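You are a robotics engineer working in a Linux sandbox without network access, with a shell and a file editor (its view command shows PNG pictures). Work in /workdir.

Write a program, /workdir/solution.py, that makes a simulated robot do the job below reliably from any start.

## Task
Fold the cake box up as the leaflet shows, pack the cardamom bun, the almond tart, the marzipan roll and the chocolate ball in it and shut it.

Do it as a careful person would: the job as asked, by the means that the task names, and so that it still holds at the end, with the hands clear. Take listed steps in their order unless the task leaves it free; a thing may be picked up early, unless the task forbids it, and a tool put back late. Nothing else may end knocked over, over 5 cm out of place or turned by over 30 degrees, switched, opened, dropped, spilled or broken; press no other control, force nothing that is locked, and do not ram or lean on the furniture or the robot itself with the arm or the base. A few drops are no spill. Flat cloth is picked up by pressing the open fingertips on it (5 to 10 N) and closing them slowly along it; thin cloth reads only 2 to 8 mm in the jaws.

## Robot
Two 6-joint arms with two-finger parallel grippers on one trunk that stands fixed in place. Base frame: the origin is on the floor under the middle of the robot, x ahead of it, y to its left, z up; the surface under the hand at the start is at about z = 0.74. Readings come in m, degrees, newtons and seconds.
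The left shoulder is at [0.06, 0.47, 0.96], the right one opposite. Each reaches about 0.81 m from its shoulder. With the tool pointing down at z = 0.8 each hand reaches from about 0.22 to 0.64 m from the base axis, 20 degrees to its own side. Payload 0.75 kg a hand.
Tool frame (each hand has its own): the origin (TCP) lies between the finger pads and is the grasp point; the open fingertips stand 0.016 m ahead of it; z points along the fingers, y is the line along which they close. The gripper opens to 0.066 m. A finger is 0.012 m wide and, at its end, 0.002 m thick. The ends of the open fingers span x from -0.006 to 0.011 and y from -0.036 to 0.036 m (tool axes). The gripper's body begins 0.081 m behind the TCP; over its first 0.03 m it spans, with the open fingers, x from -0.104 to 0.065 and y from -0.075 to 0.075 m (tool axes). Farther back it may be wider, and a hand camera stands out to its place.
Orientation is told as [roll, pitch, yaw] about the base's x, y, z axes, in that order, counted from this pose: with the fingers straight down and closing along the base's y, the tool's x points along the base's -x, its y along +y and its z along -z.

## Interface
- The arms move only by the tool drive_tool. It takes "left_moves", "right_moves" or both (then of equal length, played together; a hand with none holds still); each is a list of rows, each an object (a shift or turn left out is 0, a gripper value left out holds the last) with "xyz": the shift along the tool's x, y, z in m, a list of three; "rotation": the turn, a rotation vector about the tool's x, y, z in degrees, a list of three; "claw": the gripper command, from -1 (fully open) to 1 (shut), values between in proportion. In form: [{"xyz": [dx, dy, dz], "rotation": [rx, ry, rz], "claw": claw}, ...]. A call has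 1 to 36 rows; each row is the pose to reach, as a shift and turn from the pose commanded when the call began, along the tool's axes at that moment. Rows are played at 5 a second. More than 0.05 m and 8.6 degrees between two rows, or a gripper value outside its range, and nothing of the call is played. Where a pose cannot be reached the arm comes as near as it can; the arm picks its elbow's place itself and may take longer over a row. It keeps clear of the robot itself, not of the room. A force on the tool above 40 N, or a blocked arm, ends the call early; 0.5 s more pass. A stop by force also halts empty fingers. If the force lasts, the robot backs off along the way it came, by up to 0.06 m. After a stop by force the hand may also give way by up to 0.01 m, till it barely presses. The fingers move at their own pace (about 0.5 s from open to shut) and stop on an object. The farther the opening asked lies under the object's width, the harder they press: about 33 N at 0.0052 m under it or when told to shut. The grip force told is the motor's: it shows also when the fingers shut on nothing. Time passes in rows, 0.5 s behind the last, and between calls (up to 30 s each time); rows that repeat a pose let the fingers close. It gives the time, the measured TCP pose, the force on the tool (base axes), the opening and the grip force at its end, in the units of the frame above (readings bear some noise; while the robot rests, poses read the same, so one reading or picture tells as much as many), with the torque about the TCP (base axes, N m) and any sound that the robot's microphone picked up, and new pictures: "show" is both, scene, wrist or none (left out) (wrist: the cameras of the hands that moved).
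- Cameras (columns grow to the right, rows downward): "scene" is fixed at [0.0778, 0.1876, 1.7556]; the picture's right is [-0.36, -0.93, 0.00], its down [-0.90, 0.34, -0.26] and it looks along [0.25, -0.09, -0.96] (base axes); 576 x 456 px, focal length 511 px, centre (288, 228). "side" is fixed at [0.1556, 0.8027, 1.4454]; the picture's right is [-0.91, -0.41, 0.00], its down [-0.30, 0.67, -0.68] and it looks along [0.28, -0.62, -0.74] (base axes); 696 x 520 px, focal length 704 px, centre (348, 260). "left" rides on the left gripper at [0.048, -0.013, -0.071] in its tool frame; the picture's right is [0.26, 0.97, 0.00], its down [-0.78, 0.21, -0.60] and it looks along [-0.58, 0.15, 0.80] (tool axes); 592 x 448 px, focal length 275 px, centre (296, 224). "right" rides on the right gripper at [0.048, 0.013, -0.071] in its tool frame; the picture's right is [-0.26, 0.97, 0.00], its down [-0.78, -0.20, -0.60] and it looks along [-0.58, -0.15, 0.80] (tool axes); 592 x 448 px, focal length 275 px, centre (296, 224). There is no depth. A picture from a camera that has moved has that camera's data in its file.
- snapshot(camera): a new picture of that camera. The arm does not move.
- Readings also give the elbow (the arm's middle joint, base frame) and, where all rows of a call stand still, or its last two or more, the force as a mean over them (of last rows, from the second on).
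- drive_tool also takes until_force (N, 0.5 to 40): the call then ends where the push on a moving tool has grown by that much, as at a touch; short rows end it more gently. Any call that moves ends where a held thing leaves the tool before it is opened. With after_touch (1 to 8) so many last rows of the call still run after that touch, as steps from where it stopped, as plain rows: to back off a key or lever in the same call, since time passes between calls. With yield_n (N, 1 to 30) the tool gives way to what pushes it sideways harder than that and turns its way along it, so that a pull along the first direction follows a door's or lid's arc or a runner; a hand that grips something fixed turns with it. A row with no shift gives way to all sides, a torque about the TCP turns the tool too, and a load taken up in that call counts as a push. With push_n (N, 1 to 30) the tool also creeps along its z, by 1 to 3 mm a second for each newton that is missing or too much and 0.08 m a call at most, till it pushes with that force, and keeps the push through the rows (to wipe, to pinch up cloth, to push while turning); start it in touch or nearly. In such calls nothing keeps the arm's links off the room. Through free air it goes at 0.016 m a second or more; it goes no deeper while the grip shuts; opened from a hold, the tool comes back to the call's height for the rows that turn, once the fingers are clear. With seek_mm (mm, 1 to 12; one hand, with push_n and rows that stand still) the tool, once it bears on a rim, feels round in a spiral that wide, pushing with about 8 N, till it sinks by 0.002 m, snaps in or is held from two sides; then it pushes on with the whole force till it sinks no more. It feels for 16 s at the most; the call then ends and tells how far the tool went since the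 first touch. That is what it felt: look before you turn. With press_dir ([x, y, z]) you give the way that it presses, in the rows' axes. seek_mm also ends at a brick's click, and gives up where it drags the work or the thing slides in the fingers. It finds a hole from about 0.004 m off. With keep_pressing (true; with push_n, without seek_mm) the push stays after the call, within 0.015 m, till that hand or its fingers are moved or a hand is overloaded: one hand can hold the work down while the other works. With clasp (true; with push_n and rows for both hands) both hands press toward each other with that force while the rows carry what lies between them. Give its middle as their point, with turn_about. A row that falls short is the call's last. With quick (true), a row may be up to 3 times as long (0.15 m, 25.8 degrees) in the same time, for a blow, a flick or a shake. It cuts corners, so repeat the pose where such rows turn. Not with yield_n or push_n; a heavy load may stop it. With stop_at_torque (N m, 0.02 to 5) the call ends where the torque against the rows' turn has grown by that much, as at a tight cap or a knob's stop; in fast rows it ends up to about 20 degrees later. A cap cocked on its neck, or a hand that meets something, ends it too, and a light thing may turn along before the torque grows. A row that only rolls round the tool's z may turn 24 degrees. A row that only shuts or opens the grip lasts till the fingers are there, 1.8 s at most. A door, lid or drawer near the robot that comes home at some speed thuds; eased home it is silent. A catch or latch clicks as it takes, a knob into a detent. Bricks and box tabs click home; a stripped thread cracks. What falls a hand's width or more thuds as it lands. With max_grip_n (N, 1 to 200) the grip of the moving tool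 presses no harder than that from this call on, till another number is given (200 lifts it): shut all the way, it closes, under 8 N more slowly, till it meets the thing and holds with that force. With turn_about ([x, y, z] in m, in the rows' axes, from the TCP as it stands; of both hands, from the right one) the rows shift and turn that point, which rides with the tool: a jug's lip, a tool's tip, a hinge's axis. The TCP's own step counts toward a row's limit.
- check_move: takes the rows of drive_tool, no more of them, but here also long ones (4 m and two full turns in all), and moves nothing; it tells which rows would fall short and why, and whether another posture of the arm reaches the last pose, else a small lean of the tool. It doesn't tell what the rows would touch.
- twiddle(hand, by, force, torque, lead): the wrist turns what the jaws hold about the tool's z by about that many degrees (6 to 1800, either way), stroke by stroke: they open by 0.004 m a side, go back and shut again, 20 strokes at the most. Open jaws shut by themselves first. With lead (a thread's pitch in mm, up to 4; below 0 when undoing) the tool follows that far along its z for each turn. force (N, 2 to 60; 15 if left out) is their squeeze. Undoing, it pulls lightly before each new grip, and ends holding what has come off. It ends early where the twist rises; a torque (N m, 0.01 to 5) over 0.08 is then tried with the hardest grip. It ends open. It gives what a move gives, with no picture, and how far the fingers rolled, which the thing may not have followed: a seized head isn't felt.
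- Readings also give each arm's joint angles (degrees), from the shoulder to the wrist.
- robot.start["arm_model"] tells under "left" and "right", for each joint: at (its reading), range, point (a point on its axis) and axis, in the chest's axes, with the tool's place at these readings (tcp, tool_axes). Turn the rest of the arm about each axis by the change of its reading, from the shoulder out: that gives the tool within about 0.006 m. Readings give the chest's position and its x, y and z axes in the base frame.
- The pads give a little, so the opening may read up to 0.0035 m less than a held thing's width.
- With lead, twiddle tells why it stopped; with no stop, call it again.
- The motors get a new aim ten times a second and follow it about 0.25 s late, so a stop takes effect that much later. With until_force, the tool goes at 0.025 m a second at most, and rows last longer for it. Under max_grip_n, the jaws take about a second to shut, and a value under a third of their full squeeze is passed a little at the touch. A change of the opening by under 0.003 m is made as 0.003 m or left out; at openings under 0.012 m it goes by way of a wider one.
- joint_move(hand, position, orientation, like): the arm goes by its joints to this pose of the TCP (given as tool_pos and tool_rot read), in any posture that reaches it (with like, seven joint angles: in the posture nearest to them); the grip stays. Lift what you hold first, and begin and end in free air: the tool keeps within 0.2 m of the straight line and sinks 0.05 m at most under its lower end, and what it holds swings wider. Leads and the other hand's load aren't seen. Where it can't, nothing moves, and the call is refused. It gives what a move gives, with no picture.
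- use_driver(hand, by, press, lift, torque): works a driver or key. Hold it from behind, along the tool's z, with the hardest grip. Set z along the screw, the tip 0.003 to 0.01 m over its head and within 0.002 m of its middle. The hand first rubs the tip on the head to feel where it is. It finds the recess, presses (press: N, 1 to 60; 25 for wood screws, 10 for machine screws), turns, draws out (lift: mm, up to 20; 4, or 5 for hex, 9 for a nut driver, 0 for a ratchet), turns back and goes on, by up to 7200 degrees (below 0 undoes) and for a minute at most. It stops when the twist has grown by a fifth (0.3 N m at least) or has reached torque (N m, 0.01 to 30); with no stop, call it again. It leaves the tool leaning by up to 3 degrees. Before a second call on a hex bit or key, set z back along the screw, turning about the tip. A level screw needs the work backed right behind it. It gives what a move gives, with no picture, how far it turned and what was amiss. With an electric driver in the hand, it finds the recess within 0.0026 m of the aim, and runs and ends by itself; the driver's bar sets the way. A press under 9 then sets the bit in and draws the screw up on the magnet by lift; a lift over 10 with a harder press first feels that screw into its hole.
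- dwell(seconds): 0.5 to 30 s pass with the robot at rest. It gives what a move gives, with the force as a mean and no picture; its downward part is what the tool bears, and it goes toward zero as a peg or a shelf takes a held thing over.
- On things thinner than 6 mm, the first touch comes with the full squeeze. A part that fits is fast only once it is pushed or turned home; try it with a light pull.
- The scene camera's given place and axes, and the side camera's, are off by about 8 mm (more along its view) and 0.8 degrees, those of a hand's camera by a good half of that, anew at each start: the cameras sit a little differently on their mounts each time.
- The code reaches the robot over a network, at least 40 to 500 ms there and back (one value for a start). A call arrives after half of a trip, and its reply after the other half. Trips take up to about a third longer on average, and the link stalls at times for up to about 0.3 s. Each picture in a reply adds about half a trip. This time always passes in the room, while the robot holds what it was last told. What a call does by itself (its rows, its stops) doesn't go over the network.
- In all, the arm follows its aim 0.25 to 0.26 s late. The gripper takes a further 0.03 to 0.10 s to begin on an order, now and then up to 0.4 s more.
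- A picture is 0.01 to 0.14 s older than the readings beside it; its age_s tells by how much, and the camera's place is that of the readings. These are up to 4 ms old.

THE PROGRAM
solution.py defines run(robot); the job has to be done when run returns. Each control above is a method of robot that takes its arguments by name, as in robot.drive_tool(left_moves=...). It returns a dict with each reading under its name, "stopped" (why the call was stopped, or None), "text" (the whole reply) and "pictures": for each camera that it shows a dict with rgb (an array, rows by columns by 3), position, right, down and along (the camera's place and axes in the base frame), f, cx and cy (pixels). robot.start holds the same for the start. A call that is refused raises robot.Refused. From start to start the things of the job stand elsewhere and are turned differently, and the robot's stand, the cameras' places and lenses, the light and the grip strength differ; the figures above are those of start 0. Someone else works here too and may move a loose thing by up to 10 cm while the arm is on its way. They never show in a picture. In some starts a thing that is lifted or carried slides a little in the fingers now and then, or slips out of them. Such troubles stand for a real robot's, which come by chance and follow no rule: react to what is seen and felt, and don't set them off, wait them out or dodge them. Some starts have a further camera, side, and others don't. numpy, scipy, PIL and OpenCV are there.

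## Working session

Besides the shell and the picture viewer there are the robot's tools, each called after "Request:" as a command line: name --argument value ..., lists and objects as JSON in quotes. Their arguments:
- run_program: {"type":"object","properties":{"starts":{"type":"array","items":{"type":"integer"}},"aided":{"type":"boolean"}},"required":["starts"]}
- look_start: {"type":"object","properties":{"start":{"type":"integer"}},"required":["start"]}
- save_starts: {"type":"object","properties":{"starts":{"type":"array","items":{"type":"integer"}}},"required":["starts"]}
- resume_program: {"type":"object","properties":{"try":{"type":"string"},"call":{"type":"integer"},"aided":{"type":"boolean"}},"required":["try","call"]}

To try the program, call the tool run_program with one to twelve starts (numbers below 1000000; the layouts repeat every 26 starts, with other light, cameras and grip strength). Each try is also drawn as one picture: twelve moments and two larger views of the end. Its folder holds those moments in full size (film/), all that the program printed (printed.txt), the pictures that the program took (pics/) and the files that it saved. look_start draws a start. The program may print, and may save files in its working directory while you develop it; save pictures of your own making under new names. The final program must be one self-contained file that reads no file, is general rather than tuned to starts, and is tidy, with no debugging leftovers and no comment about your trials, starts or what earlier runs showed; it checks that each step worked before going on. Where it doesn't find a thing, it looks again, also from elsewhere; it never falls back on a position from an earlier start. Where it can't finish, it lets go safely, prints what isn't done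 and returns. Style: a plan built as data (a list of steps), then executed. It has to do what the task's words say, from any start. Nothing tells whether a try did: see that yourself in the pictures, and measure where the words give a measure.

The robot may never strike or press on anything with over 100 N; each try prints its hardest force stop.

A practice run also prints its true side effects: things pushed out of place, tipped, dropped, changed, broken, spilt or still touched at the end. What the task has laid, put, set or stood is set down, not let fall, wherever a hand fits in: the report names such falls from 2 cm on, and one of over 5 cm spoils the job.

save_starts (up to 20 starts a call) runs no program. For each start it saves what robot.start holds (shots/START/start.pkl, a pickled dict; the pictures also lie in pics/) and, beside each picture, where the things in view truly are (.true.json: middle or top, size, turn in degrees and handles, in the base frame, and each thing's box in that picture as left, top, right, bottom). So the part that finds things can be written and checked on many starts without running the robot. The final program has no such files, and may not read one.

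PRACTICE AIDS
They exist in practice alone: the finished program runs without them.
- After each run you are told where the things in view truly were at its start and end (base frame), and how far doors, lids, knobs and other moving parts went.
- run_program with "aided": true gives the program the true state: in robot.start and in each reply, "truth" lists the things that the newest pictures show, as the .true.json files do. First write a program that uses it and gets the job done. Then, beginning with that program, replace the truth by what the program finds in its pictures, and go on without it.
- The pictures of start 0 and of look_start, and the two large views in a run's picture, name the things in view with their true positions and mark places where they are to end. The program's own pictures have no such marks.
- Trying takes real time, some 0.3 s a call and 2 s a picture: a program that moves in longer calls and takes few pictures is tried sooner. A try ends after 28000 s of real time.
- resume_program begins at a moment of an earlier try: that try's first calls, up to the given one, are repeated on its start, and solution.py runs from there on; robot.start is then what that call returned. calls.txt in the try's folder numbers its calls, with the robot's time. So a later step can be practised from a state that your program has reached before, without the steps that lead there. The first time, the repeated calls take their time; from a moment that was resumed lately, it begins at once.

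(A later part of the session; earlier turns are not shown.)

```bash
cd /workdir && ls && wc -l fin/*.py && cat mk3.sh && cat fin/hook.py
```

```text
__pycache__
dev
dry2.py
fin
fin_082
geo.py
lg.sh
lg2.sh
lg3.sh
lgs.sh
lid.sh
mk.sh
mk2.sh
mk3.sh
pics
rect.py
runs
shots
solution.py
start0
v
   153 fin/a_geom.py
   376 fin/b_box.py
   225 fin/c_arm.py
   205 fin/d_find.py
   311 fin/e_job.py
   318 fin/f_fold.py
   415 fin/g_pack.py
   134 fin/hook.py
    10 fin/t_cakes0.py
    14 fin/t_cakes1.py
    14 fin/t_cakes2.py
    15 fin/t_cakes3.py
    16 fin/t_cal.py
    10 fin/t_col.py
    45 fin/t_data.py
    78 fin/t_dry.py
    11 fin/t_find.py
    22 fin/t_fit.py
    12 fin/t_lay.py
  2384 total
# ./mk3.sh            -> clean solution.py
# ./mk3.sh 'CODE'     -> with the dev hook; CODE sets RESUME, FIRST, LAST, ...
cd /workdir; cat fin/[a-g]_*.py > solution.py
if [ -n "$1" ]; then cat fin/hook.py >> solution.py; echo "$1" >> solution.py; fi
python3 -m py_compile solution.py


# ================================================================ dev hook (logging, checkpoints)
import pickle, sys, time, traceback, os
RESUME, FIRST, LAST, SETUP, UNTIL = None, None, 99, None, 1e9
LOG = open('log.txt', 'w')
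np.set_printoptions(suppress=True, linewidth=250, precision=3)
def log(*a): print(*a, file=LOG, flush=True)
def r0(v): return ' '.join('%.0f' % x for x in np.ravel(v))
def r1(v): return ' '.join('%.1f' % x for x in np.ravel(v))
def tname(n): return 'cake box ' + {'flap': 'lid flap', 'right wing': 'right lid wing', 'left wing': 'left lid wing'}.get(n, n)
def short(n): return ''.join(w[0] for w in n.split())
class Halt(BaseException): pass
class Proxy:
    def __init__(s, robot):
        s.r, s.n, s.start, s.truth, s.fresh, s.t, s.pose, s.step = robot, 0, robot.start, {}, {}, 0, None, 0
        s.note(robot.start)
    def note(s, r):
        s.t = r.get('time_s', s.t)
        if r.get('truth') and r.get('pictures'):
            s.fresh = {t['name']: t for t in r['truth']}; s.truth.update(s.fresh); s.frame()
    def __getattr__(s, name):
        f = getattr(s.r, name)
        def g(**k):
            r = f(**k); s.n += 1; s.note(r)
            if name == 'check_move' and 'short' in r['text']: log('SHORT', r['text'][:300].replace('\n', '|'))
            if name == 'drive_tool':
                extra = [l for l in r['text'].split('\n') if not l.startswith(('left', 'right', 'time_s', 'chest', 'stops so far', 'stopped in row')) or 'short' in l]
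                if extra: log('TEXT', s.n, extra)
                if r['stopped']: log('STOP', s.n, r['stopped'][:70])
            return r
        return g
    def ang(s, n): return s.truth.get('cake box ' + n, {'now': 0})['now']
    def frame(s):
        T = s.fresh; flat = lambda *ns: all(abs(s.ang(n)) < 2.5 for n in ns); A = []; P = []; D = []
        K = {'right side': (91.4, 0, -90), 'left side': (-91.4, 0, 90), 'front wall': (0, -76.5, 180), 'back wall': (0, 76.6, 0)}
        if flat('front wall'): K['wall top'] = (0, -129.7, 180)
        if flat('back wall'): K['lid'] = (0, 130, 0)
        if flat('back wall', 'lid'): K.update({'right lid wing': (86.3, 201.5, -90), 'left lid wing': (-86.3, 201.5, 90), 'lid flap': (0, 273, 0)})
        if 'cake box' in T: A.append(0); P.append(complex(*T['cake box']['centre'][:2])); D.append(np.exp(1j * np.radians(T['cake box']['yaw'])))
        for k, (x, y, a) in K.items():
            t = T.get('cake box ' + k)
            if t: A.append(complex(x, y) / 1000); P.append(complex(*t['pivot'][:2])); D.append(complex(*t['axis'][:2]) * np.exp(-1j * np.radians(a)))
        if A:
            A = np.array(A); P = np.array(P); r = ((P - P.mean()) * np.conj(A - A.mean())).sum() + np.mean(D) * .015; r /= abs(r); c = P.mean() - r * A.mean()
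            s.pose = [1000 * c.real, 1000 * c.imag, np.degrees(np.angle(r))]
    def state(s):
        return np.r_[s.pose, [sum(s.truth.get(tname(k), {'now': 0})['now'] for k in [n] + ['wall top'] * (n == 'inner wall')) for n in CREASES]]
P = None; JOB = None
def callers(n=3):
    f, out = sys._getframe(2), []
    while f and len(out) < n:
        if f.f_code.co_name not in ('move', 'g', 'go', '_move', 'wrapped', '_look', 'carry_out', '_carry_out', '<listcomp>'): out.append(f.f_code.co_name)
        f = f.f_back
    return '<'.join(out)
def report(job, tag):
    est = job.box; T = P.state() if P.pose is not None else est; d = est - T
    ang = ' '.join(f'{short(n)}{T[SLOT[n]]:.0f}' + (f'({d[SLOT[n]]:+.0f})' if abs(d[SLOT[n]]) > 2.5 else '') for n in CREASES if abs(T[SLOT[n]]) > 1.5 or abs(d[SLOT[n]]) > 2.5)
    tilt = P.truth.get('cake box', {}).get('tilt')
    log(tag, P.n, f't{P.t:.0f}', r0(T[:3]), 'd', r1(d[:3]), ang, f'TILT{tilt}' if tilt else '')
def save(job):
    arms = {h: dict(a.__dict__, drive=(tuple(a.drive.aim), *a.drive[1:])) for h, a in job.arms.items()}
    rest = {k: v for k, v in job.__dict__.items() if k not in ('rig', 'arms', 'room')}
    pickle.dump(dict(arms=arms, job=rest, room=None if job.room is None else np.int8(np.clip(job.room, -100, 100)), n=P.n, truth=P.truth, pose=P.pose, step=P.step,
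                     rig=dict(clicks=job.rig.clicks, scene_pose=job.rig.scene_pose, gains=job.rig.gains)), open(f'{P.n}.ck', 'wb'))
def load(job, f):
    d = pickle.load(open(f'/workdir/runs/{f}.ck', 'rb'))
    for h, v in d['arms'].items():
        job.arms[h].__dict__.update(v, drive=Drive(Aim(*v['drive'][0]), *v['drive'][1:]))
    job.__dict__.update(d['job']); job.rig.__dict__.update(d['rig']); job.room = None if d['room'] is None else np.float32(d['room'])
    P.n, P.truth, P.pose, P.step = d['n'], d['truth'], d['pose'], d['step']
_rigmove = Rig.move
def _move(self, ways, *a, **k):
    ok = _rigmove(self, ways, *a, **k)
    for h in ways:
        arm = self.arms[h]; p, R = arm.tips(); aim = arm.drive.aim; B = turn([0, 0, JOB.box[2]]); want = aim.place - aim.axes[:, 1] * aim.offset / 1000
        log(' ', P.n, callers(2), h[0], P.t, '[' + r1(JOB.local(arm.finger(np.sign(aim.offset)))) + '] e', r1(1000 * (p - want) @ B), '/', r1(turn_of(R @ aim.axes.T) @ B),
            'ff', r0(aim.force @ B), 'F', r0(arm.force @ B), 'b %.0f' % arm.borne(), 'w %.1f %.1f' % (arm.width, arm.squeeze))
    if any(n in callers(3) for n in PEEK):
        P.snapshot(camera='right'); P.snapshot(camera='scene'); log('  PEEK', *[f"{k}={P.ang(k)}" for k in PEEKAT], 'tilt', P.truth.get('cake box', {}).get('tilt'), r0(P.pose))
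    return ok
PEEK, PEEKAT = (), ('front wall', 'wall top', 'inner wall', 'back wall', 'lid', 'lid flap')
Rig.move = _move
_fit_box = fit_box
def fit_box(pictures, state, free=(), shift=10, spin=5):
    t = time.process_time(); f = _fit_box(pictures, state, free, shift, spin)
    log('  FIT', P.n, [p.camera[0] for p in pictures], shift, 'match %.2f' % f.match, r1(f.state[:3] - state[:3]), 'cpu %.1f' % (time.process_time() - t)); return f
_joblook, _glance, _find = Job.look, Job.glance, Job.find
def _look(self, *a, **k):
    _joblook(self, *a, **k); report(self, '--- ' + callers(2)); save(self)
    if P.t > UNTIL: raise Halt
Job.look = _look
def wrapped(self, hand): _glance(self, hand); report(self, 'GLANCE ' + hand[0])
Job.glance = wrapped
def wrapped(self): _find(self); report(self, '--- find')
Job.find = wrapped
_fit_arms = fit_arms
def fit_arms(*a):
    out = _fit_arms(*a); log('CAL count', out[2], 'of', len(a[0]), {h: r1(np.degrees(x[6:12])) for h, x in out[0].items()}); return out
_find_cake = find_cake
def find_cake(picture, cake, near, reach):
    s = _find_cake(picture, cake, near, reach); name = next(n for n, c in CAKES.items() if c is cake); t = P.truth.get(name)
    log('CAKE', P.n, name.split()[1], picture.camera, reach, 'match %.2f' % s.match, r0(1000 * s.place[:2]), s.yaw,
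        *(['err', r1(1000 * (s.place[:2] - t['centre'][:2])), t.get('yaw'), 'local', r0(JOB.local(np.array(t['centre']))), 'tilt', t.get('tilt')] if t else [])); return s
_init = Failed.__init__
def wrapped(self, *a):
    _init(self, *a); c = callers(5)
    if not any(x in c for x in ('reaches', 'wrist_turn')): log('--- FAILED', P.n, type(self).__name__, *a, c)
Failed.__init__ = wrapped
_carry = carry_out
def carry_out(job, step):
    P.step = PLAN.index(step); log('=== STEP', P.step, step.what, P.n, f't{P.t:.0f}')
    if P.step > LAST: raise Halt
    out = _carry(job, step); report(job, f'=== end {out}'); P.step += 1; save(job); return out
_run, _jobinit = run, Job.__init__
def wrapped(self, robot):
    global JOB
    _jobinit(self, robot) if not RESUME else _resume(self, robot); JOB = self
    if SETUP: SETUP(self)
def _resume(job, robot):
    robot.start = dict(robot.start, pictures={}); _jobinit(job, robot); load(job, RESUME)
Job.__init__ = wrapped
def run(robot):
    global P, PLAN, carry_out
    P = Proxy(robot); inner = carry_out
    if 'CONFIG' in globals(): globals().update(CONFIG(robot.start['time_s']))
    def carry_out(job, step):
        first = FIRST if FIRST is not None else START[0] if START else (START.append(P.step) or P.step)
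        return None if PLAN.index(step) < first else inner(job, step)
    START = []
    try: _run(P)
    except Halt: log('=== HALT', P.n, P.t)
    except Exception: log('=== CRASH', traceback.format_exc()); print(traceback.format_exc()[-600:])
```

```bash
cd /workdir && cat fin/c_arm.py
```

```text
# ------------------------------------------------------------------------------ moving the arms

# Where the fingertips are to be. place is that of the point lying offset mm along the tool's y
# from the middle between them; claw is the opening to ask for (mm); force is to act on the world.
Aim = namedtuple('Aim', 'place axes claw force offset', defaults=(None, np.zeros(3), 0))
Drive = namedtuple('Drive', 'aim q lag command')


def raised(aim, height):
    return aim._replace(place=aim.place + height * UP, force=np.zeros(3))


def between(start, end, share):
    """A pose on the straight way between two."""
    return (start[0] + (end[0] - start[0]) * share, start[1] @ turn(turn_of(start[1].T @ end[1]) * share))


def steps_between(start, end, shift, swing):
    far, wide = np.linalg.norm(end[0] - start[0]), np.linalg.norm(turn_of(start[1].T @ end[1]))
    return max(1, int(np.ceil(max(far / shift, wide / swing) - 1e-6)))


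class Arm:
    """One arm. Its joints are soft and stick, so each command leads the aim by what they will lack."""

    def __init__(self, hand, reply):
        self.hand, self.calibration, self.sliding, self.q = hand, np.zeros(18), np.zeros(6), None
        self.read(reply)
        self.restart()

    def read(self, reply):
        def reading(name):
            return np.array(reply[f'{self.hand}_{name}'], float)

        rough = np.radians(reading('joint angles')[[0, 1, 3, 4, 5, 6]]) * JOINT_SIGN[self.hand]
        axes = Rotation.from_euler('xyz', reading('tool_rot'), degrees=True).as_matrix() @ DOWNWARD
        q = inverse(self.hand, reading('tool_pos'), axes, rough)
        if q is None or np.abs(q - rough).max() > 0.004:
            q = rough
        if self.q is not None:
            self.sliding = np.clip(self.sliding + (q - self.q) / np.radians(0.12), -1, 1)
        self.q, self.force, self.torque = q, reading('ft_force'), reading('ft_torque')
        self.width, self.squeeze = 1000 * float(reading('width')), float(reading('finger_force'))

    def restart(self):
        """Aim at where the arm is, as the robot itself does after a stop."""
        self.bias = np.zeros(6)
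        self.drive = Drive(Aim(*self.tips()), self.q, np.zeros(6), forward(self.hand, self.q))

    def calibrate(self, calibration):
        self.calibration = calibration
        self.drive = self.drive._replace(aim=Aim(*self.tips(self.drive.q)))

    @property
    def aim(self):
        return self.drive.aim._replace(claw=None)

    def tips(self, q=None):
        """The true place of the middle between the fingertips, and the tool's axes."""
        q = self.q if q is None else q
        place, axes = forward(self.hand, q + joint_errors(self.calibration, q))
        return place + axes @ TIP, axes

    def finger(self, sign):
        place, axes = self.tips()
        return place + axes[:, 1] * sign * self.width / 2000

    def borne(self):
        """The force with which the hand bears down, less the joints' friction."""
        lever = jacobian(self.q)[:3, 1]
        return (lever @ self.force + 2 * self.sliding[1] + 0.9 * self.sliding[2]) / lever[2]

    def joints(self, aim, near=None):
        place = aim.place - aim.axes @ (TIP + [0, aim.offset / 1000, 0])
        q = inverse(self.hand, place, aim.axes, self.drive.q if near is None else near)
        if q is not None:
            q = q - joint_errors(self.calibration, q)
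        if q is None or (q < JOINT_LOW).any() or (q > JOINT_HIGH).any():
            raise Unreachable(f'the {self.hand} hand does not reach {np.round(aim.place, 2)}')
        return q

    def reaches(self, *aims):
        try:
            return all(abs(self.joints(aim)[4]) > 0.2 for aim in aims)
        except Unreachable:
            return False

    def plan(self, aims, speed, swing):
        """One Drive for each row on the way through these aims."""
        drives = [self.drive]
        for aim in aims:
            last = drives[-1].aim
            start = (last.place + last.axes[:, 1] * (aim.offset - last.offset) / 1000, last.axes)
            for share in ramp(0, 1, steps_between(start, aim, speed / 1000, swing)):
                force = last.force + (np.array(aim.force, float) - last.force) * share
                drives.append(self.follow(drives[-1], Aim(*between(start, aim, share), aim.claw, force, aim.offset)))
        return drives[1:]

    def follow(self, last, aim):
        q = self.joints(aim, last.q)
        lag = np.clip(last.lag + 4 * (q - last.q), -DEAD_BAND, DEAD_BAND)
        lever = aim.axes @ (TIP + [0, aim.offset / 1000, 0])
        give = jacobian(q).T @ np.r_[aim.force, np.cross(lever, aim.force)] / STIFFNESS
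        loaded = np.array([1, np.clip(1 + aim.force[2] / 28, 0.55, 1), 1, 1, 1, 1])
        command = np.clip(q + lag * loaded - self.bias + give, JOINT_LOW, JOINT_HIGH)
        return Drive(aim, q, lag, forward(self.hand, command))


class Rig:
    """Both arms and the cameras."""

    def __init__(self, robot):
        self.robot, self.reply, self.clicks, self.scene_pose = robot, robot.start, 0, None
        self.arms = {hand: Arm(hand, robot.start) for hand in SHOULDER}
        self.gains = {camera: white_balance(data['rgb']) for camera, data in robot.start['pictures'].items()}

    def take(self, reply):
        self.reply = reply
        self.clicks += sum(line.count('click') for line in reply['text'].split('\n') if line.startswith('heard'))
        for arm in self.arms.values():
            arm.read(reply)

    def dwell(self, seconds):
        self.take(self.robot.dwell(seconds=seconds))

    def picture(self, camera):
        data = self.robot.snapshot(camera=camera)['pictures'][camera]
        picture = Picture(camera, data, self.gains[camera], self.arms[camera].q if camera in self.arms else None)
        if camera in self.arms:
            picture.place, picture.axes = camera_pose(camera, self.arms[camera].calibration, picture.q)
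        elif self.scene_pose:
            picture.place, picture.axes = self.scene_pose
        return picture

    def move(self, ways, speed=25, swing=5, hold=0, free=False, grip=None):
        """Take hands through lists of aims, at so many mm and degrees a row; False if a force stopped them.

        hold repeats the last row, grip limits the squeeze from now on, and in free air the arms
        learn from where they come to rest.
        """
        plans = {hand: self.arms[hand].plan(aims, speed, swing) for hand, aims in ways.items()}
        count = max(len(plan) for plan in plans.values()) + hold
        rows = [{hand: plan[min(i, len(plan) - 1)] for hand, plan in plans.items()} for i in range(count)]
        before = {hand: self.arms[hand].drive.q for hand in ways}
        for _ in range(count + 3):
            rows = rows[self.play(rows, {} if grip is None else {'max_grip_n': grip}):]
            if 'held' not in (self.reply['stopped'] or 'held'):
                for hand in ways:
                    self.arms[hand].restart()
                return False
            if not rows:
                break
        for hand in ways if free else ():
            arm = self.arms[hand]
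            arm.bias += 0.4 * (np.abs(arm.drive.q - before[hand]) > DEAD_BAND) * (arm.q - arm.drive.q)
        return True

    def play(self, rows, options):
        """Play as many of the rows as fit into one call, and tell how many are done."""
        start = {hand: self.arms[hand].drive.command for hand in rows[0]}
        last, moves, source = start, {f'{hand}_moves': [] for hand in start}, []
        for i, row in enumerate(rows):
            parts = max(steps_between(last[hand], drive.command, 0.049, 8.4) for hand, drive in row.items())
            if i and (len(source) + parts > 36 or any(steps_between(start[hand], drive.command, 9, 150) > 1
                                                      for hand, drive in row.items())):
                break
            for hand, drive in row.items():
                origin, axes = start[hand]
                claw = {} if drive.aim.claw is None else {'claw': float(np.clip(1 - 2 * drive.aim.claw / JAWS, -1, 1))}
                for share in ramp(0, 1, parts):
                    place, turned = between(last[hand], drive.command, share)
                    moves[f'{hand}_moves'].append({'xyz': (axes.T @ (place - origin)).tolist(),
                                                   'rotation': turn_of(axes.T @ turned).tolist(), **claw})
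            last, source = {hand: drive.command for hand, drive in row.items()}, source + [i] * parts
        if 'short' in self.robot.check_move(**moves)['text']:
            raise Unreachable(f'the {" or ".join(start)} hand would fall short')
        self.take(self.robot.drive_tool(**moves, **options))
        stop = re.search(r'row (\d+)', self.reply['stopped'] or '')
        done = source[min(int(stop[1]), len(source)) - 1] if stop else source[-1]
        for hand, drive in rows[done].items():
            arm = self.arms[hand]
            arm.drive = drive._replace(command=forward(hand, arm.q)) if self.reply['stopped'] else drive
        return done if self.reply['stopped'] else done + 1

    def arc(self, hand, start, end):
        """Aims on the way from one aim to another on which the joints turn evenly."""
        arm = self.arms[hand]
        first = arm.joints(start)
        last = arm.joints(end, first)
        count = int(np.abs(last - first).max() / 0.08) + 1
        return [Aim(*arm.tips(first + (last - first) * share), end.claw) for share in ramp(0, 1, count)]


class Bearing:
    """One hand bears on the work with a steady force while it goes through rows; pose makes a row an Aim."""

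    def __init__(self, rig, hand, force, pose):
        self.rig, self.arm, self.force, self.pose = rig, rig.arms[hand], force, pose
        self.asked, self.pull = 0.7 * force, np.zeros(3)

    def aims(self, rows):
        return [self.pose(row)._replace(force=self.pull - self.asked * UP) for row in rows]

    def trim(self, moved, gain=0.45):
        """Ask for more or less force after a move; tells how much was lacking."""
        if not moved:
            self.asked *= 0.75
            return self.force
        lack = min(self.force - self.arm.borne(), 1.5 * (32 - np.linalg.norm(self.arm.force)))
        self.asked = np.clip(self.asked + np.clip(lack * gain, -6, 6), 3, 50)
        return lack

    def go(self, rows, chunk=3, hold=0, gain=0.45, speed=40, grip=None):
        """Play rows a few at a time and trim the force in between."""
        for i in range(0, len(rows), chunk):
            way, last = {self.arm.hand: self.aims(rows[i:i + chunk])}, i + chunk >= len(rows)
            lack = self.trim(self.rig.move(way, speed, 8.01, hold * last, grip=grip), gain)
        return lack

    def build(self, row, done=bool):
        for gain in (0.9, 0.8, 0.6, 0.5, 0.5):
            if -3 < self.go([row], hold=1, gain=gain) < 3 or done():
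                break
```

```bash
cd /workdir && cat fin/e_job.py
```

```text
# ------------------------------------------------------------------------ looking and getting about

PARKING = {'left': Aim(np.array([0.30, 0.42, 0.98]), DOWNWARD, JAWS),
           'right': Aim(np.array([0.30, -0.35, 0.98]), DOWNWARD, JAWS)}


class Job:
    """The robot, with what it knows of the box and of the room on the table.

    loose lists the groups of creases that were worked since the last look, each as {name: range}.
    """

    def __init__(self, robot):
        self.rig = Rig(robot)
        self.arms, self.box, self.room = self.rig.arms, np.zeros(3 + len(CREASES)), None
        self.loose, self.sighted, self.packed, self.tray = [], {}, set(), None

    def angle(self, name):
        return self.box[SLOT[name]]

    def expect(self, angles):
        for name, angle in angles.items():
            self.box[SLOT[name]] = angle

    def vector(self, x, y, z=0):
        return turn([0, 0, self.box[2]]) @ [x, y, z]

    def at(self, x, y, z):
        return np.r_[self.box[:2] / 1000, TABLE] + self.vector(x, y, z) / 1000

    def local(self, place):
        return 1000 * (place - self.at(0, 0, 0)) @ turn([0, 0, self.box[2]])

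    def aim(self, place, toward, lean, spin, claw=None):
        """An Aim told in the box's frame."""
        return Aim(self.at(*place), leaning(toward + self.box[2], lean, spin + self.box[2]), claw)

    def move(self, hand, aims, **how):
        return self.rig.move({hand: aims}, **how)

    def travel(self, hand, aim):
        """Bring a hand to an aim through free air, over whatever part of the box is in the way."""
        start, outline = self.arms[hand].aim, edge_places(panel_poses(self.box[None]))[0]
        line = np.linspace(start.place[:2], aim.place[:2], 12)
        near = np.linalg.norm(outline[:, None, :2] - line, axis=2).min(1) < 0.07
        height = outline[near, 2].max(initial=TABLE + 0.045) + 0.022
        first, last = (raised(end, max(0, height - end.place[2])) for end in (start, aim))
        way = [first] * int(height > start.place[2]) + self.rig.arc(hand, first, last) + [aim]
        if not self.move(hand, way, speed=40, swing=7.5, hold=1, free=True, grip=200):
            raise Failed(f'the {hand} hand met something on its way')

    def park(self, *hands):
        for hand in hands:
            if np.linalg.norm(self.arms[hand].aim.place - PARKING[hand].place) > 0.01:
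                self.travel(hand, PARKING[hand])

    def ease(self, hand, aims, **how):
        """A move that takes load off a hand: it is begun anew if the load that is still on stops it."""
        if not any(self.move(hand, aims, **how) for _ in range(3)):
            raise Failed(f'the {hand} hand is caught')

    def lift(self, hand, height=0.08):
        """Take the force off a hand and raise it."""
        aim = self.arms[hand].aim
        self.ease(hand, [raised(aim, 0), raised(aim, height)], hold=1)

    def let_go(self):
        """Free both hands from whatever they hold or bear on."""
        for hand, arm in self.arms.items():
            aim = raised(arm.aim, 0)._replace(claw=min(JAWS, arm.width + 14))
            if aim.place[2] < TABLE + 0.075 or arm.squeeze > 2:
                back = aim._replace(place=aim.place - 0.025 * aim.axes[:, 2])
                for way in ([aim, aim, back, raised(back, 0.07)], [aim, aim, raised(aim, 0.08)]):
                    with suppress(Failed):
                        self.ease(hand, way, speed=15, hold=1, grip=200)
                        break

    def find(self):
        """Find the box anywhere on the table: with the scene camera, or else from a hand held high."""
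        self.park('left', 'right')
        state = find_box(self.rig.picture('scene'), self.box)
        for y in (0.2, 0.05, 0.3):
            if state is None:
                self.travel('left', Aim(np.array([0.32, y, 1.02]), leaning(180, 10, 90), JAWS))
                state = find_box(self.rig.picture('left'), self.box)
        if state is None:
            raise Failed('the box is nowhere to be seen')
        self.box = state

    def fit(self, pictures):
        """Fit the box to pictures, searching wider where it doesn't fit well nearby; True if it fits."""
        best = fit_box(pictures, self.box, self.loose)
        if best.match < 0.75:
            wide = fit_box(pictures, self.box, self.loose, 30, 14)
            best = wide if wide.match > best.match + 0.08 else best
        if best.match > 0.5:
            self.box, self.loose = best.state, []
        return best.match > 0.5

    def look(self, view, earlier=()):
        """Measure the box from a view of the left hand."""
        if not self.arms['right'].aim.force.any():
            self.park('right')
        for _ in range(3):
            with suppress(Unreachable):
                self.travel('left', view())
            if self.fit([self.rig.picture('left'), *earlier, self.rig.picture('scene')]):
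                return
            if self.arms['right'].aim.force.any():
                self.lift('right')
            self.find()
            earlier = ()
        raise Failed('the box does not look as it should')

    def survey(self):
        """Measure the whole box, from higher up once its lid is raised."""
        place, spin = ((-40, 150, 230), 90) if self.angle('back wall') > 10 else ((0, 35, 145), 0)
        self.look(lambda: self.aim(place, 0, 0, spin, JAWS))

    def make_sure(self):
        """Check with the scene camera that the box is still where it was."""
        scene = self.rig.picture('scene')
        near, wide = (fit_box([scene], self.box, (), *span) for span in ((5, 2.5), (30, 14)))
        best = wide if wide.match > near.match + 0.1 else near
        if bare_share(scene, self.box) > 0.05 or np.abs(best.state - self.box)[:3].max() > 7:
            raise Moved('the box has been moved')

    def glance(self, hand):
        """Check from just above that the box is still where it was, and true up its place."""
        fit = fit_box([self.rig.picture(hand)], self.box, shift=5, spin=2.5)
        if fit.match > 0.6:
            self.box[:3] = fit.state[:3]
        else:
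            self.make_sure()

    def land(self, hand, target, height=0.07):
        """Set a hand down gently at target(), an Aim on the box."""
        self.travel(hand, raised(target(), height)._replace(claw=JAWS))
        self.glance(hand)
        hover = [raised(target(), height)] * int((JAWS - target().claw) / 20)
        self.move(hand, [*hover, raised(target(), 0.01)], hold=1, free=True)
        self.move(hand, [target()], speed=4)

    def hold_down(self, hand, place, toward, lean, spin, force, claw=0):
        """Keep the box where it is with the fingertips of one hand."""
        def pose(_=None):
            return self.aim(place, toward, lean, spin, claw)
        self.land(hand, pose, 0.08)
        bearing = Bearing(self.rig, hand, force, pose)
        bearing.build(None)
        return bearing


# Each crease's middle, the heading toward its panel's free edge, and how far that is.
HINGES = {'right side': ((91.4, 0), 0, 53.5), 'left side': ((-91.4, 0), 180, 53.5),
          'right wing': ((86.3, 200), 0, 46.1), 'left wing': ((-86.3, 200), 180, 46.1),
          'flap': ((0, 273), 90, 45.3), 'inner wall': ((0, -136.4), -90, 51.6),
          'front wall': ((0, -76.5), -90, 61), 'back wall': ((0, 76.6), 90, 196)}


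class Hinge:
    """A crease seen from its end: places and forces are (out, up), out being toward the free edge."""

    def __init__(self, job, name, shift=(0, 0), spin=None, slant=False):
        middle, self.outward, self.length = HINGES[name]
        self.job, self.name, self.middle, self.slant = job, name, np.add(middle, shift), slant
        self.spin = self.outward % 180 if spin is None else spin
        self.outer = 1 if cos(self.outward - self.spin) > 0 else -1

    def aim(self, place, lean, claw=None, force=(0, 0), finger=0):
        """The fingers lean outward; finger is how far outward of their middle the placed point lies."""
        out = polar(self.outward)
        aim = self.job.aim((*self.middle + out * place[0], place[1]), self.outward, lean, self.spin, claw)
        axes = aim.axes @ turn([0, self.slant * self.outer * max(-7, lean / 4), 0])
        return Aim(aim.place, axes, claw, self.job.vector(*out * force[0], force[1]), self.outer * finger)

    def view(self):
        aim = self.aim((-85, 120), 22, JAWS)
        return aim._replace(place=aim.place + self.job.vector(0, 0.06 * ('wing' in self.name)))


# Fingertip places and tool directions (toward, lean, spin) from which each hand looks at the flat blank.
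CALIBRATION_VIEWS = {
    'left': [((30, 150, 130), 0, 0, 0), ((40, 60, 110), -90, 30, 30), ((40, -60, 100), -60, 20, 90),
             ((0, 60, 110), 180, 25, 90), ((-40, 120, 130), 180, 15, 170), ((20, 200, 130), 90, 15, 140)],
    'right': [((40, -150, 130), 90, 20, 90), ((40, -60, 100), 70, 40, 130), ((0, -70, 110), 110, 35, 180),
              ((0, -100, 90), 90, 35, 60), ((-20, -170, 110), 90, 5, 170), ((-30, -160, 120), 120, 20, 0)]}


def calibrate(job):
    """Find the flat blank and use it as a target to learn where hands and cameras truly are."""
    job.rig.scene_pose = None
    job.find()
    state, before, pictures = job.box.copy(), job.rig.picture('scene'), []
    for hand, views in CALIBRATION_VIEWS.items():
        job.box[:3] = np.clip(state[:3], (330, 100, -10), (400, 200 if hand == 'left' else 150, 10))
        for view in views:
            with suppress(Unreachable):
                job.travel(hand, job.aim(*view, JAWS))
                pictures.append(job.rig.picture(hand))
        job.park(hand)
    calibrations, job.box, count = fit_arms(pictures, state)
    scene, pivot = job.rig.picture('scene'), job.at(0, 0, 0)
    first, last = (locate_camera(picture, job.box, pivot, (0.015, 0.014)) for picture in (before, scene))
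    corners = np.array([job.at(90, -130, 0), job.at(90, 130, 0)])
    drift = np.abs(scene.project(corners, *first[:2]) - scene.project(corners, *last[:2])).max()
    if count < 4 or min(first[-1], last[-1]) < 0.35 and max(first[-1], last[-1]) > 0.5 or drift > 2.5:
        raise Failed('the pictures of the blank do not agree')
    for hand, calibration in calibrations.items():
        job.arms[hand].calibrate(calibration)
    job.rig.scene_pose = scene.place, scene.axes = last[:2]
    job.room = free_room([scene, *pictures], job.box)


# ---------------------------------------------------------------------------------- moving the box

# Where the box has to lie for some work: the best pose (x, y, yaw), the bounds within which the
# work can be done, and places on the table (box frame) that the hand needs for it.
Spot = namedtuple('Spot', 'home low high needs', defaults=((),))


def cramped(job, spot, poses):
    """For each pose of the box, how much (mm) it lacks of a safe distance from the leaflet and the tray."""
    outline = job.local(edge_places(panel_poses(job.box[None]))[0, ::3])
    x, y = np.vstack([outline[outline[:, 2] < 60, :2], np.reshape(spot.needs, (-1, 2))]).T
    c, s = cos(poses[:, 2:]), sin(poses[:, 2:])
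    places = poses[:, None, :2] + np.dstack([c * x - s * y, s * x + c * y])
    return np.maximum(15 - np.nan_to_num(sample(job.room, cells(places / 1000)), nan=99).min(1), 0)


def clear_pose(job, spot):
    """The pose well within a spot's bounds that keeps the box best clear of other things."""
    steps = np.linspace(np.add(spot.low, (9, 9, 4)), np.subtract(spot.high, (9, 9, 4)), 9).T
    poses = np.vstack([spot.home, np.stack(np.meshgrid(*steps), -1).reshape(-1, 3)])
    return poses[np.argmin(6 * cramped(job, spot, poses) + np.abs(poses - spot.home) @ [1, 1, 3])]


def drag(job, goal):
    """Slide the flat blank to a pose with a fingertip of each hand on it."""
    start = job.box.copy()

    def pin(place, lean, share):
        job.box[:3] = start[:3] + (goal - start[:3]) * share
        aim = job.aim((*place, 3), 90 - job.box[2], lean, 90, 0)
        job.box[:3] = start[:3]
        return aim

    def choose(hand, places, leans):
        for place, lean in product(places, leans):
            ends = [pin(place, lean, share) for share in (0, 1)]
            if min(end.place[0] for end in ends) > 0.275 and job.arms[hand].reaches(*ends, raised(ends[1], 0.08)):
                return place, lean
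        raise Failed(f'the {hand} hand cannot get at the blank')

    pins = {'left': choose('left', [(0, 200), (70, 200), (70, 105), (70, 50), (120, 100), (120, 30)], [0]),
            'right': choose('right', [(0, -160), (70, -160)], [8, 15, 22, 29, 36])}
    holds = {hand: job.hold_down(hand, (*place, 3), 90 - job.box[2], lean, 90, 15)
             for hand, (place, lean) in pins.items()}
    start = job.box.copy()
    for hand, hold in holds.items():
        hold.pose = partial(pin, *pins[hand])
        hold.pull = 3 * unit(hold.pose(1).place - hold.pose(0).place)
    for shares in np.minimum(ramp(0, 1.5, 24), 1).reshape(6, 4):
        moved = job.rig.move({hand: hold.aims(shares) for hand, hold in holds.items()}, speed=30)
        lags = [(hold.pose(shares[-1]).place - hold.arm.tips()[0]) * [1000, 1000, 0] for hold in holds.values()]
        for hold, lag in zip(holds.values(), lags):
            hold.trim(moved)
            hold.pull = np.clip(hold.pull + 0.2 * lag, -7, 7)
        if shares[-1] == 1 and np.abs(lags).max() < 5:
            break
    job.box[:3] = goal
    job.lift('left')
    job.lift('right')
    job.park('right')


def carry(job, goal, side='right'):
    """Take a standing side between the fingers, which sets it upright, and move the box by it."""
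    hinge, height = Hinge(job, f'{side} side', spin=0), 36 if job.packed else 22

    def astride():
        return hinge.aim((45 / np.tan(np.radians(job.angle(hinge.name))), height), 0, 40)

    job.park('right')
    job.travel('left', raised(astride(), 0.06))
    job.glance('left')
    names = [hinge.name] + [f'{side} front ear'] * int(job.angle('front wall') > 20)
    job.loose = [{name: (job.angle(name) - 6, job.angle(name) + 18)} for name in names]
    job.move('left', [astride()], speed=15, hold=1, free=True)
    job.move('left', [astride()._replace(claw=0)], hold=4, grip=20)
    job.box[:3] = goal
    job.move('left', [hinge.aim((0, height + 1), 0)], speed=15, swing=4, hold=1)
    opened = hinge.aim((0, height + 1), 0, 40)
    job.move('left', [opened, opened, raised(opened, 0.06)], speed=15, hold=1, grip=200)
    job.look(hinge.view)


def place(job, spot):
    """Bring the box to a spot, unless it is there."""
    for _ in range(3):
        pose, goal = job.box[:3], clear_pose(job, spot)
        now, best = cramped(job, spot, np.array([pose, goal]))
        if (pose >= spot.low).all() and (pose <= spot.high).all() and now < best + 10:
            return
        if job.angle('right side') > 48:
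            carry(job, goal)
        else:
            drag(job, goal)
            job.survey()
```

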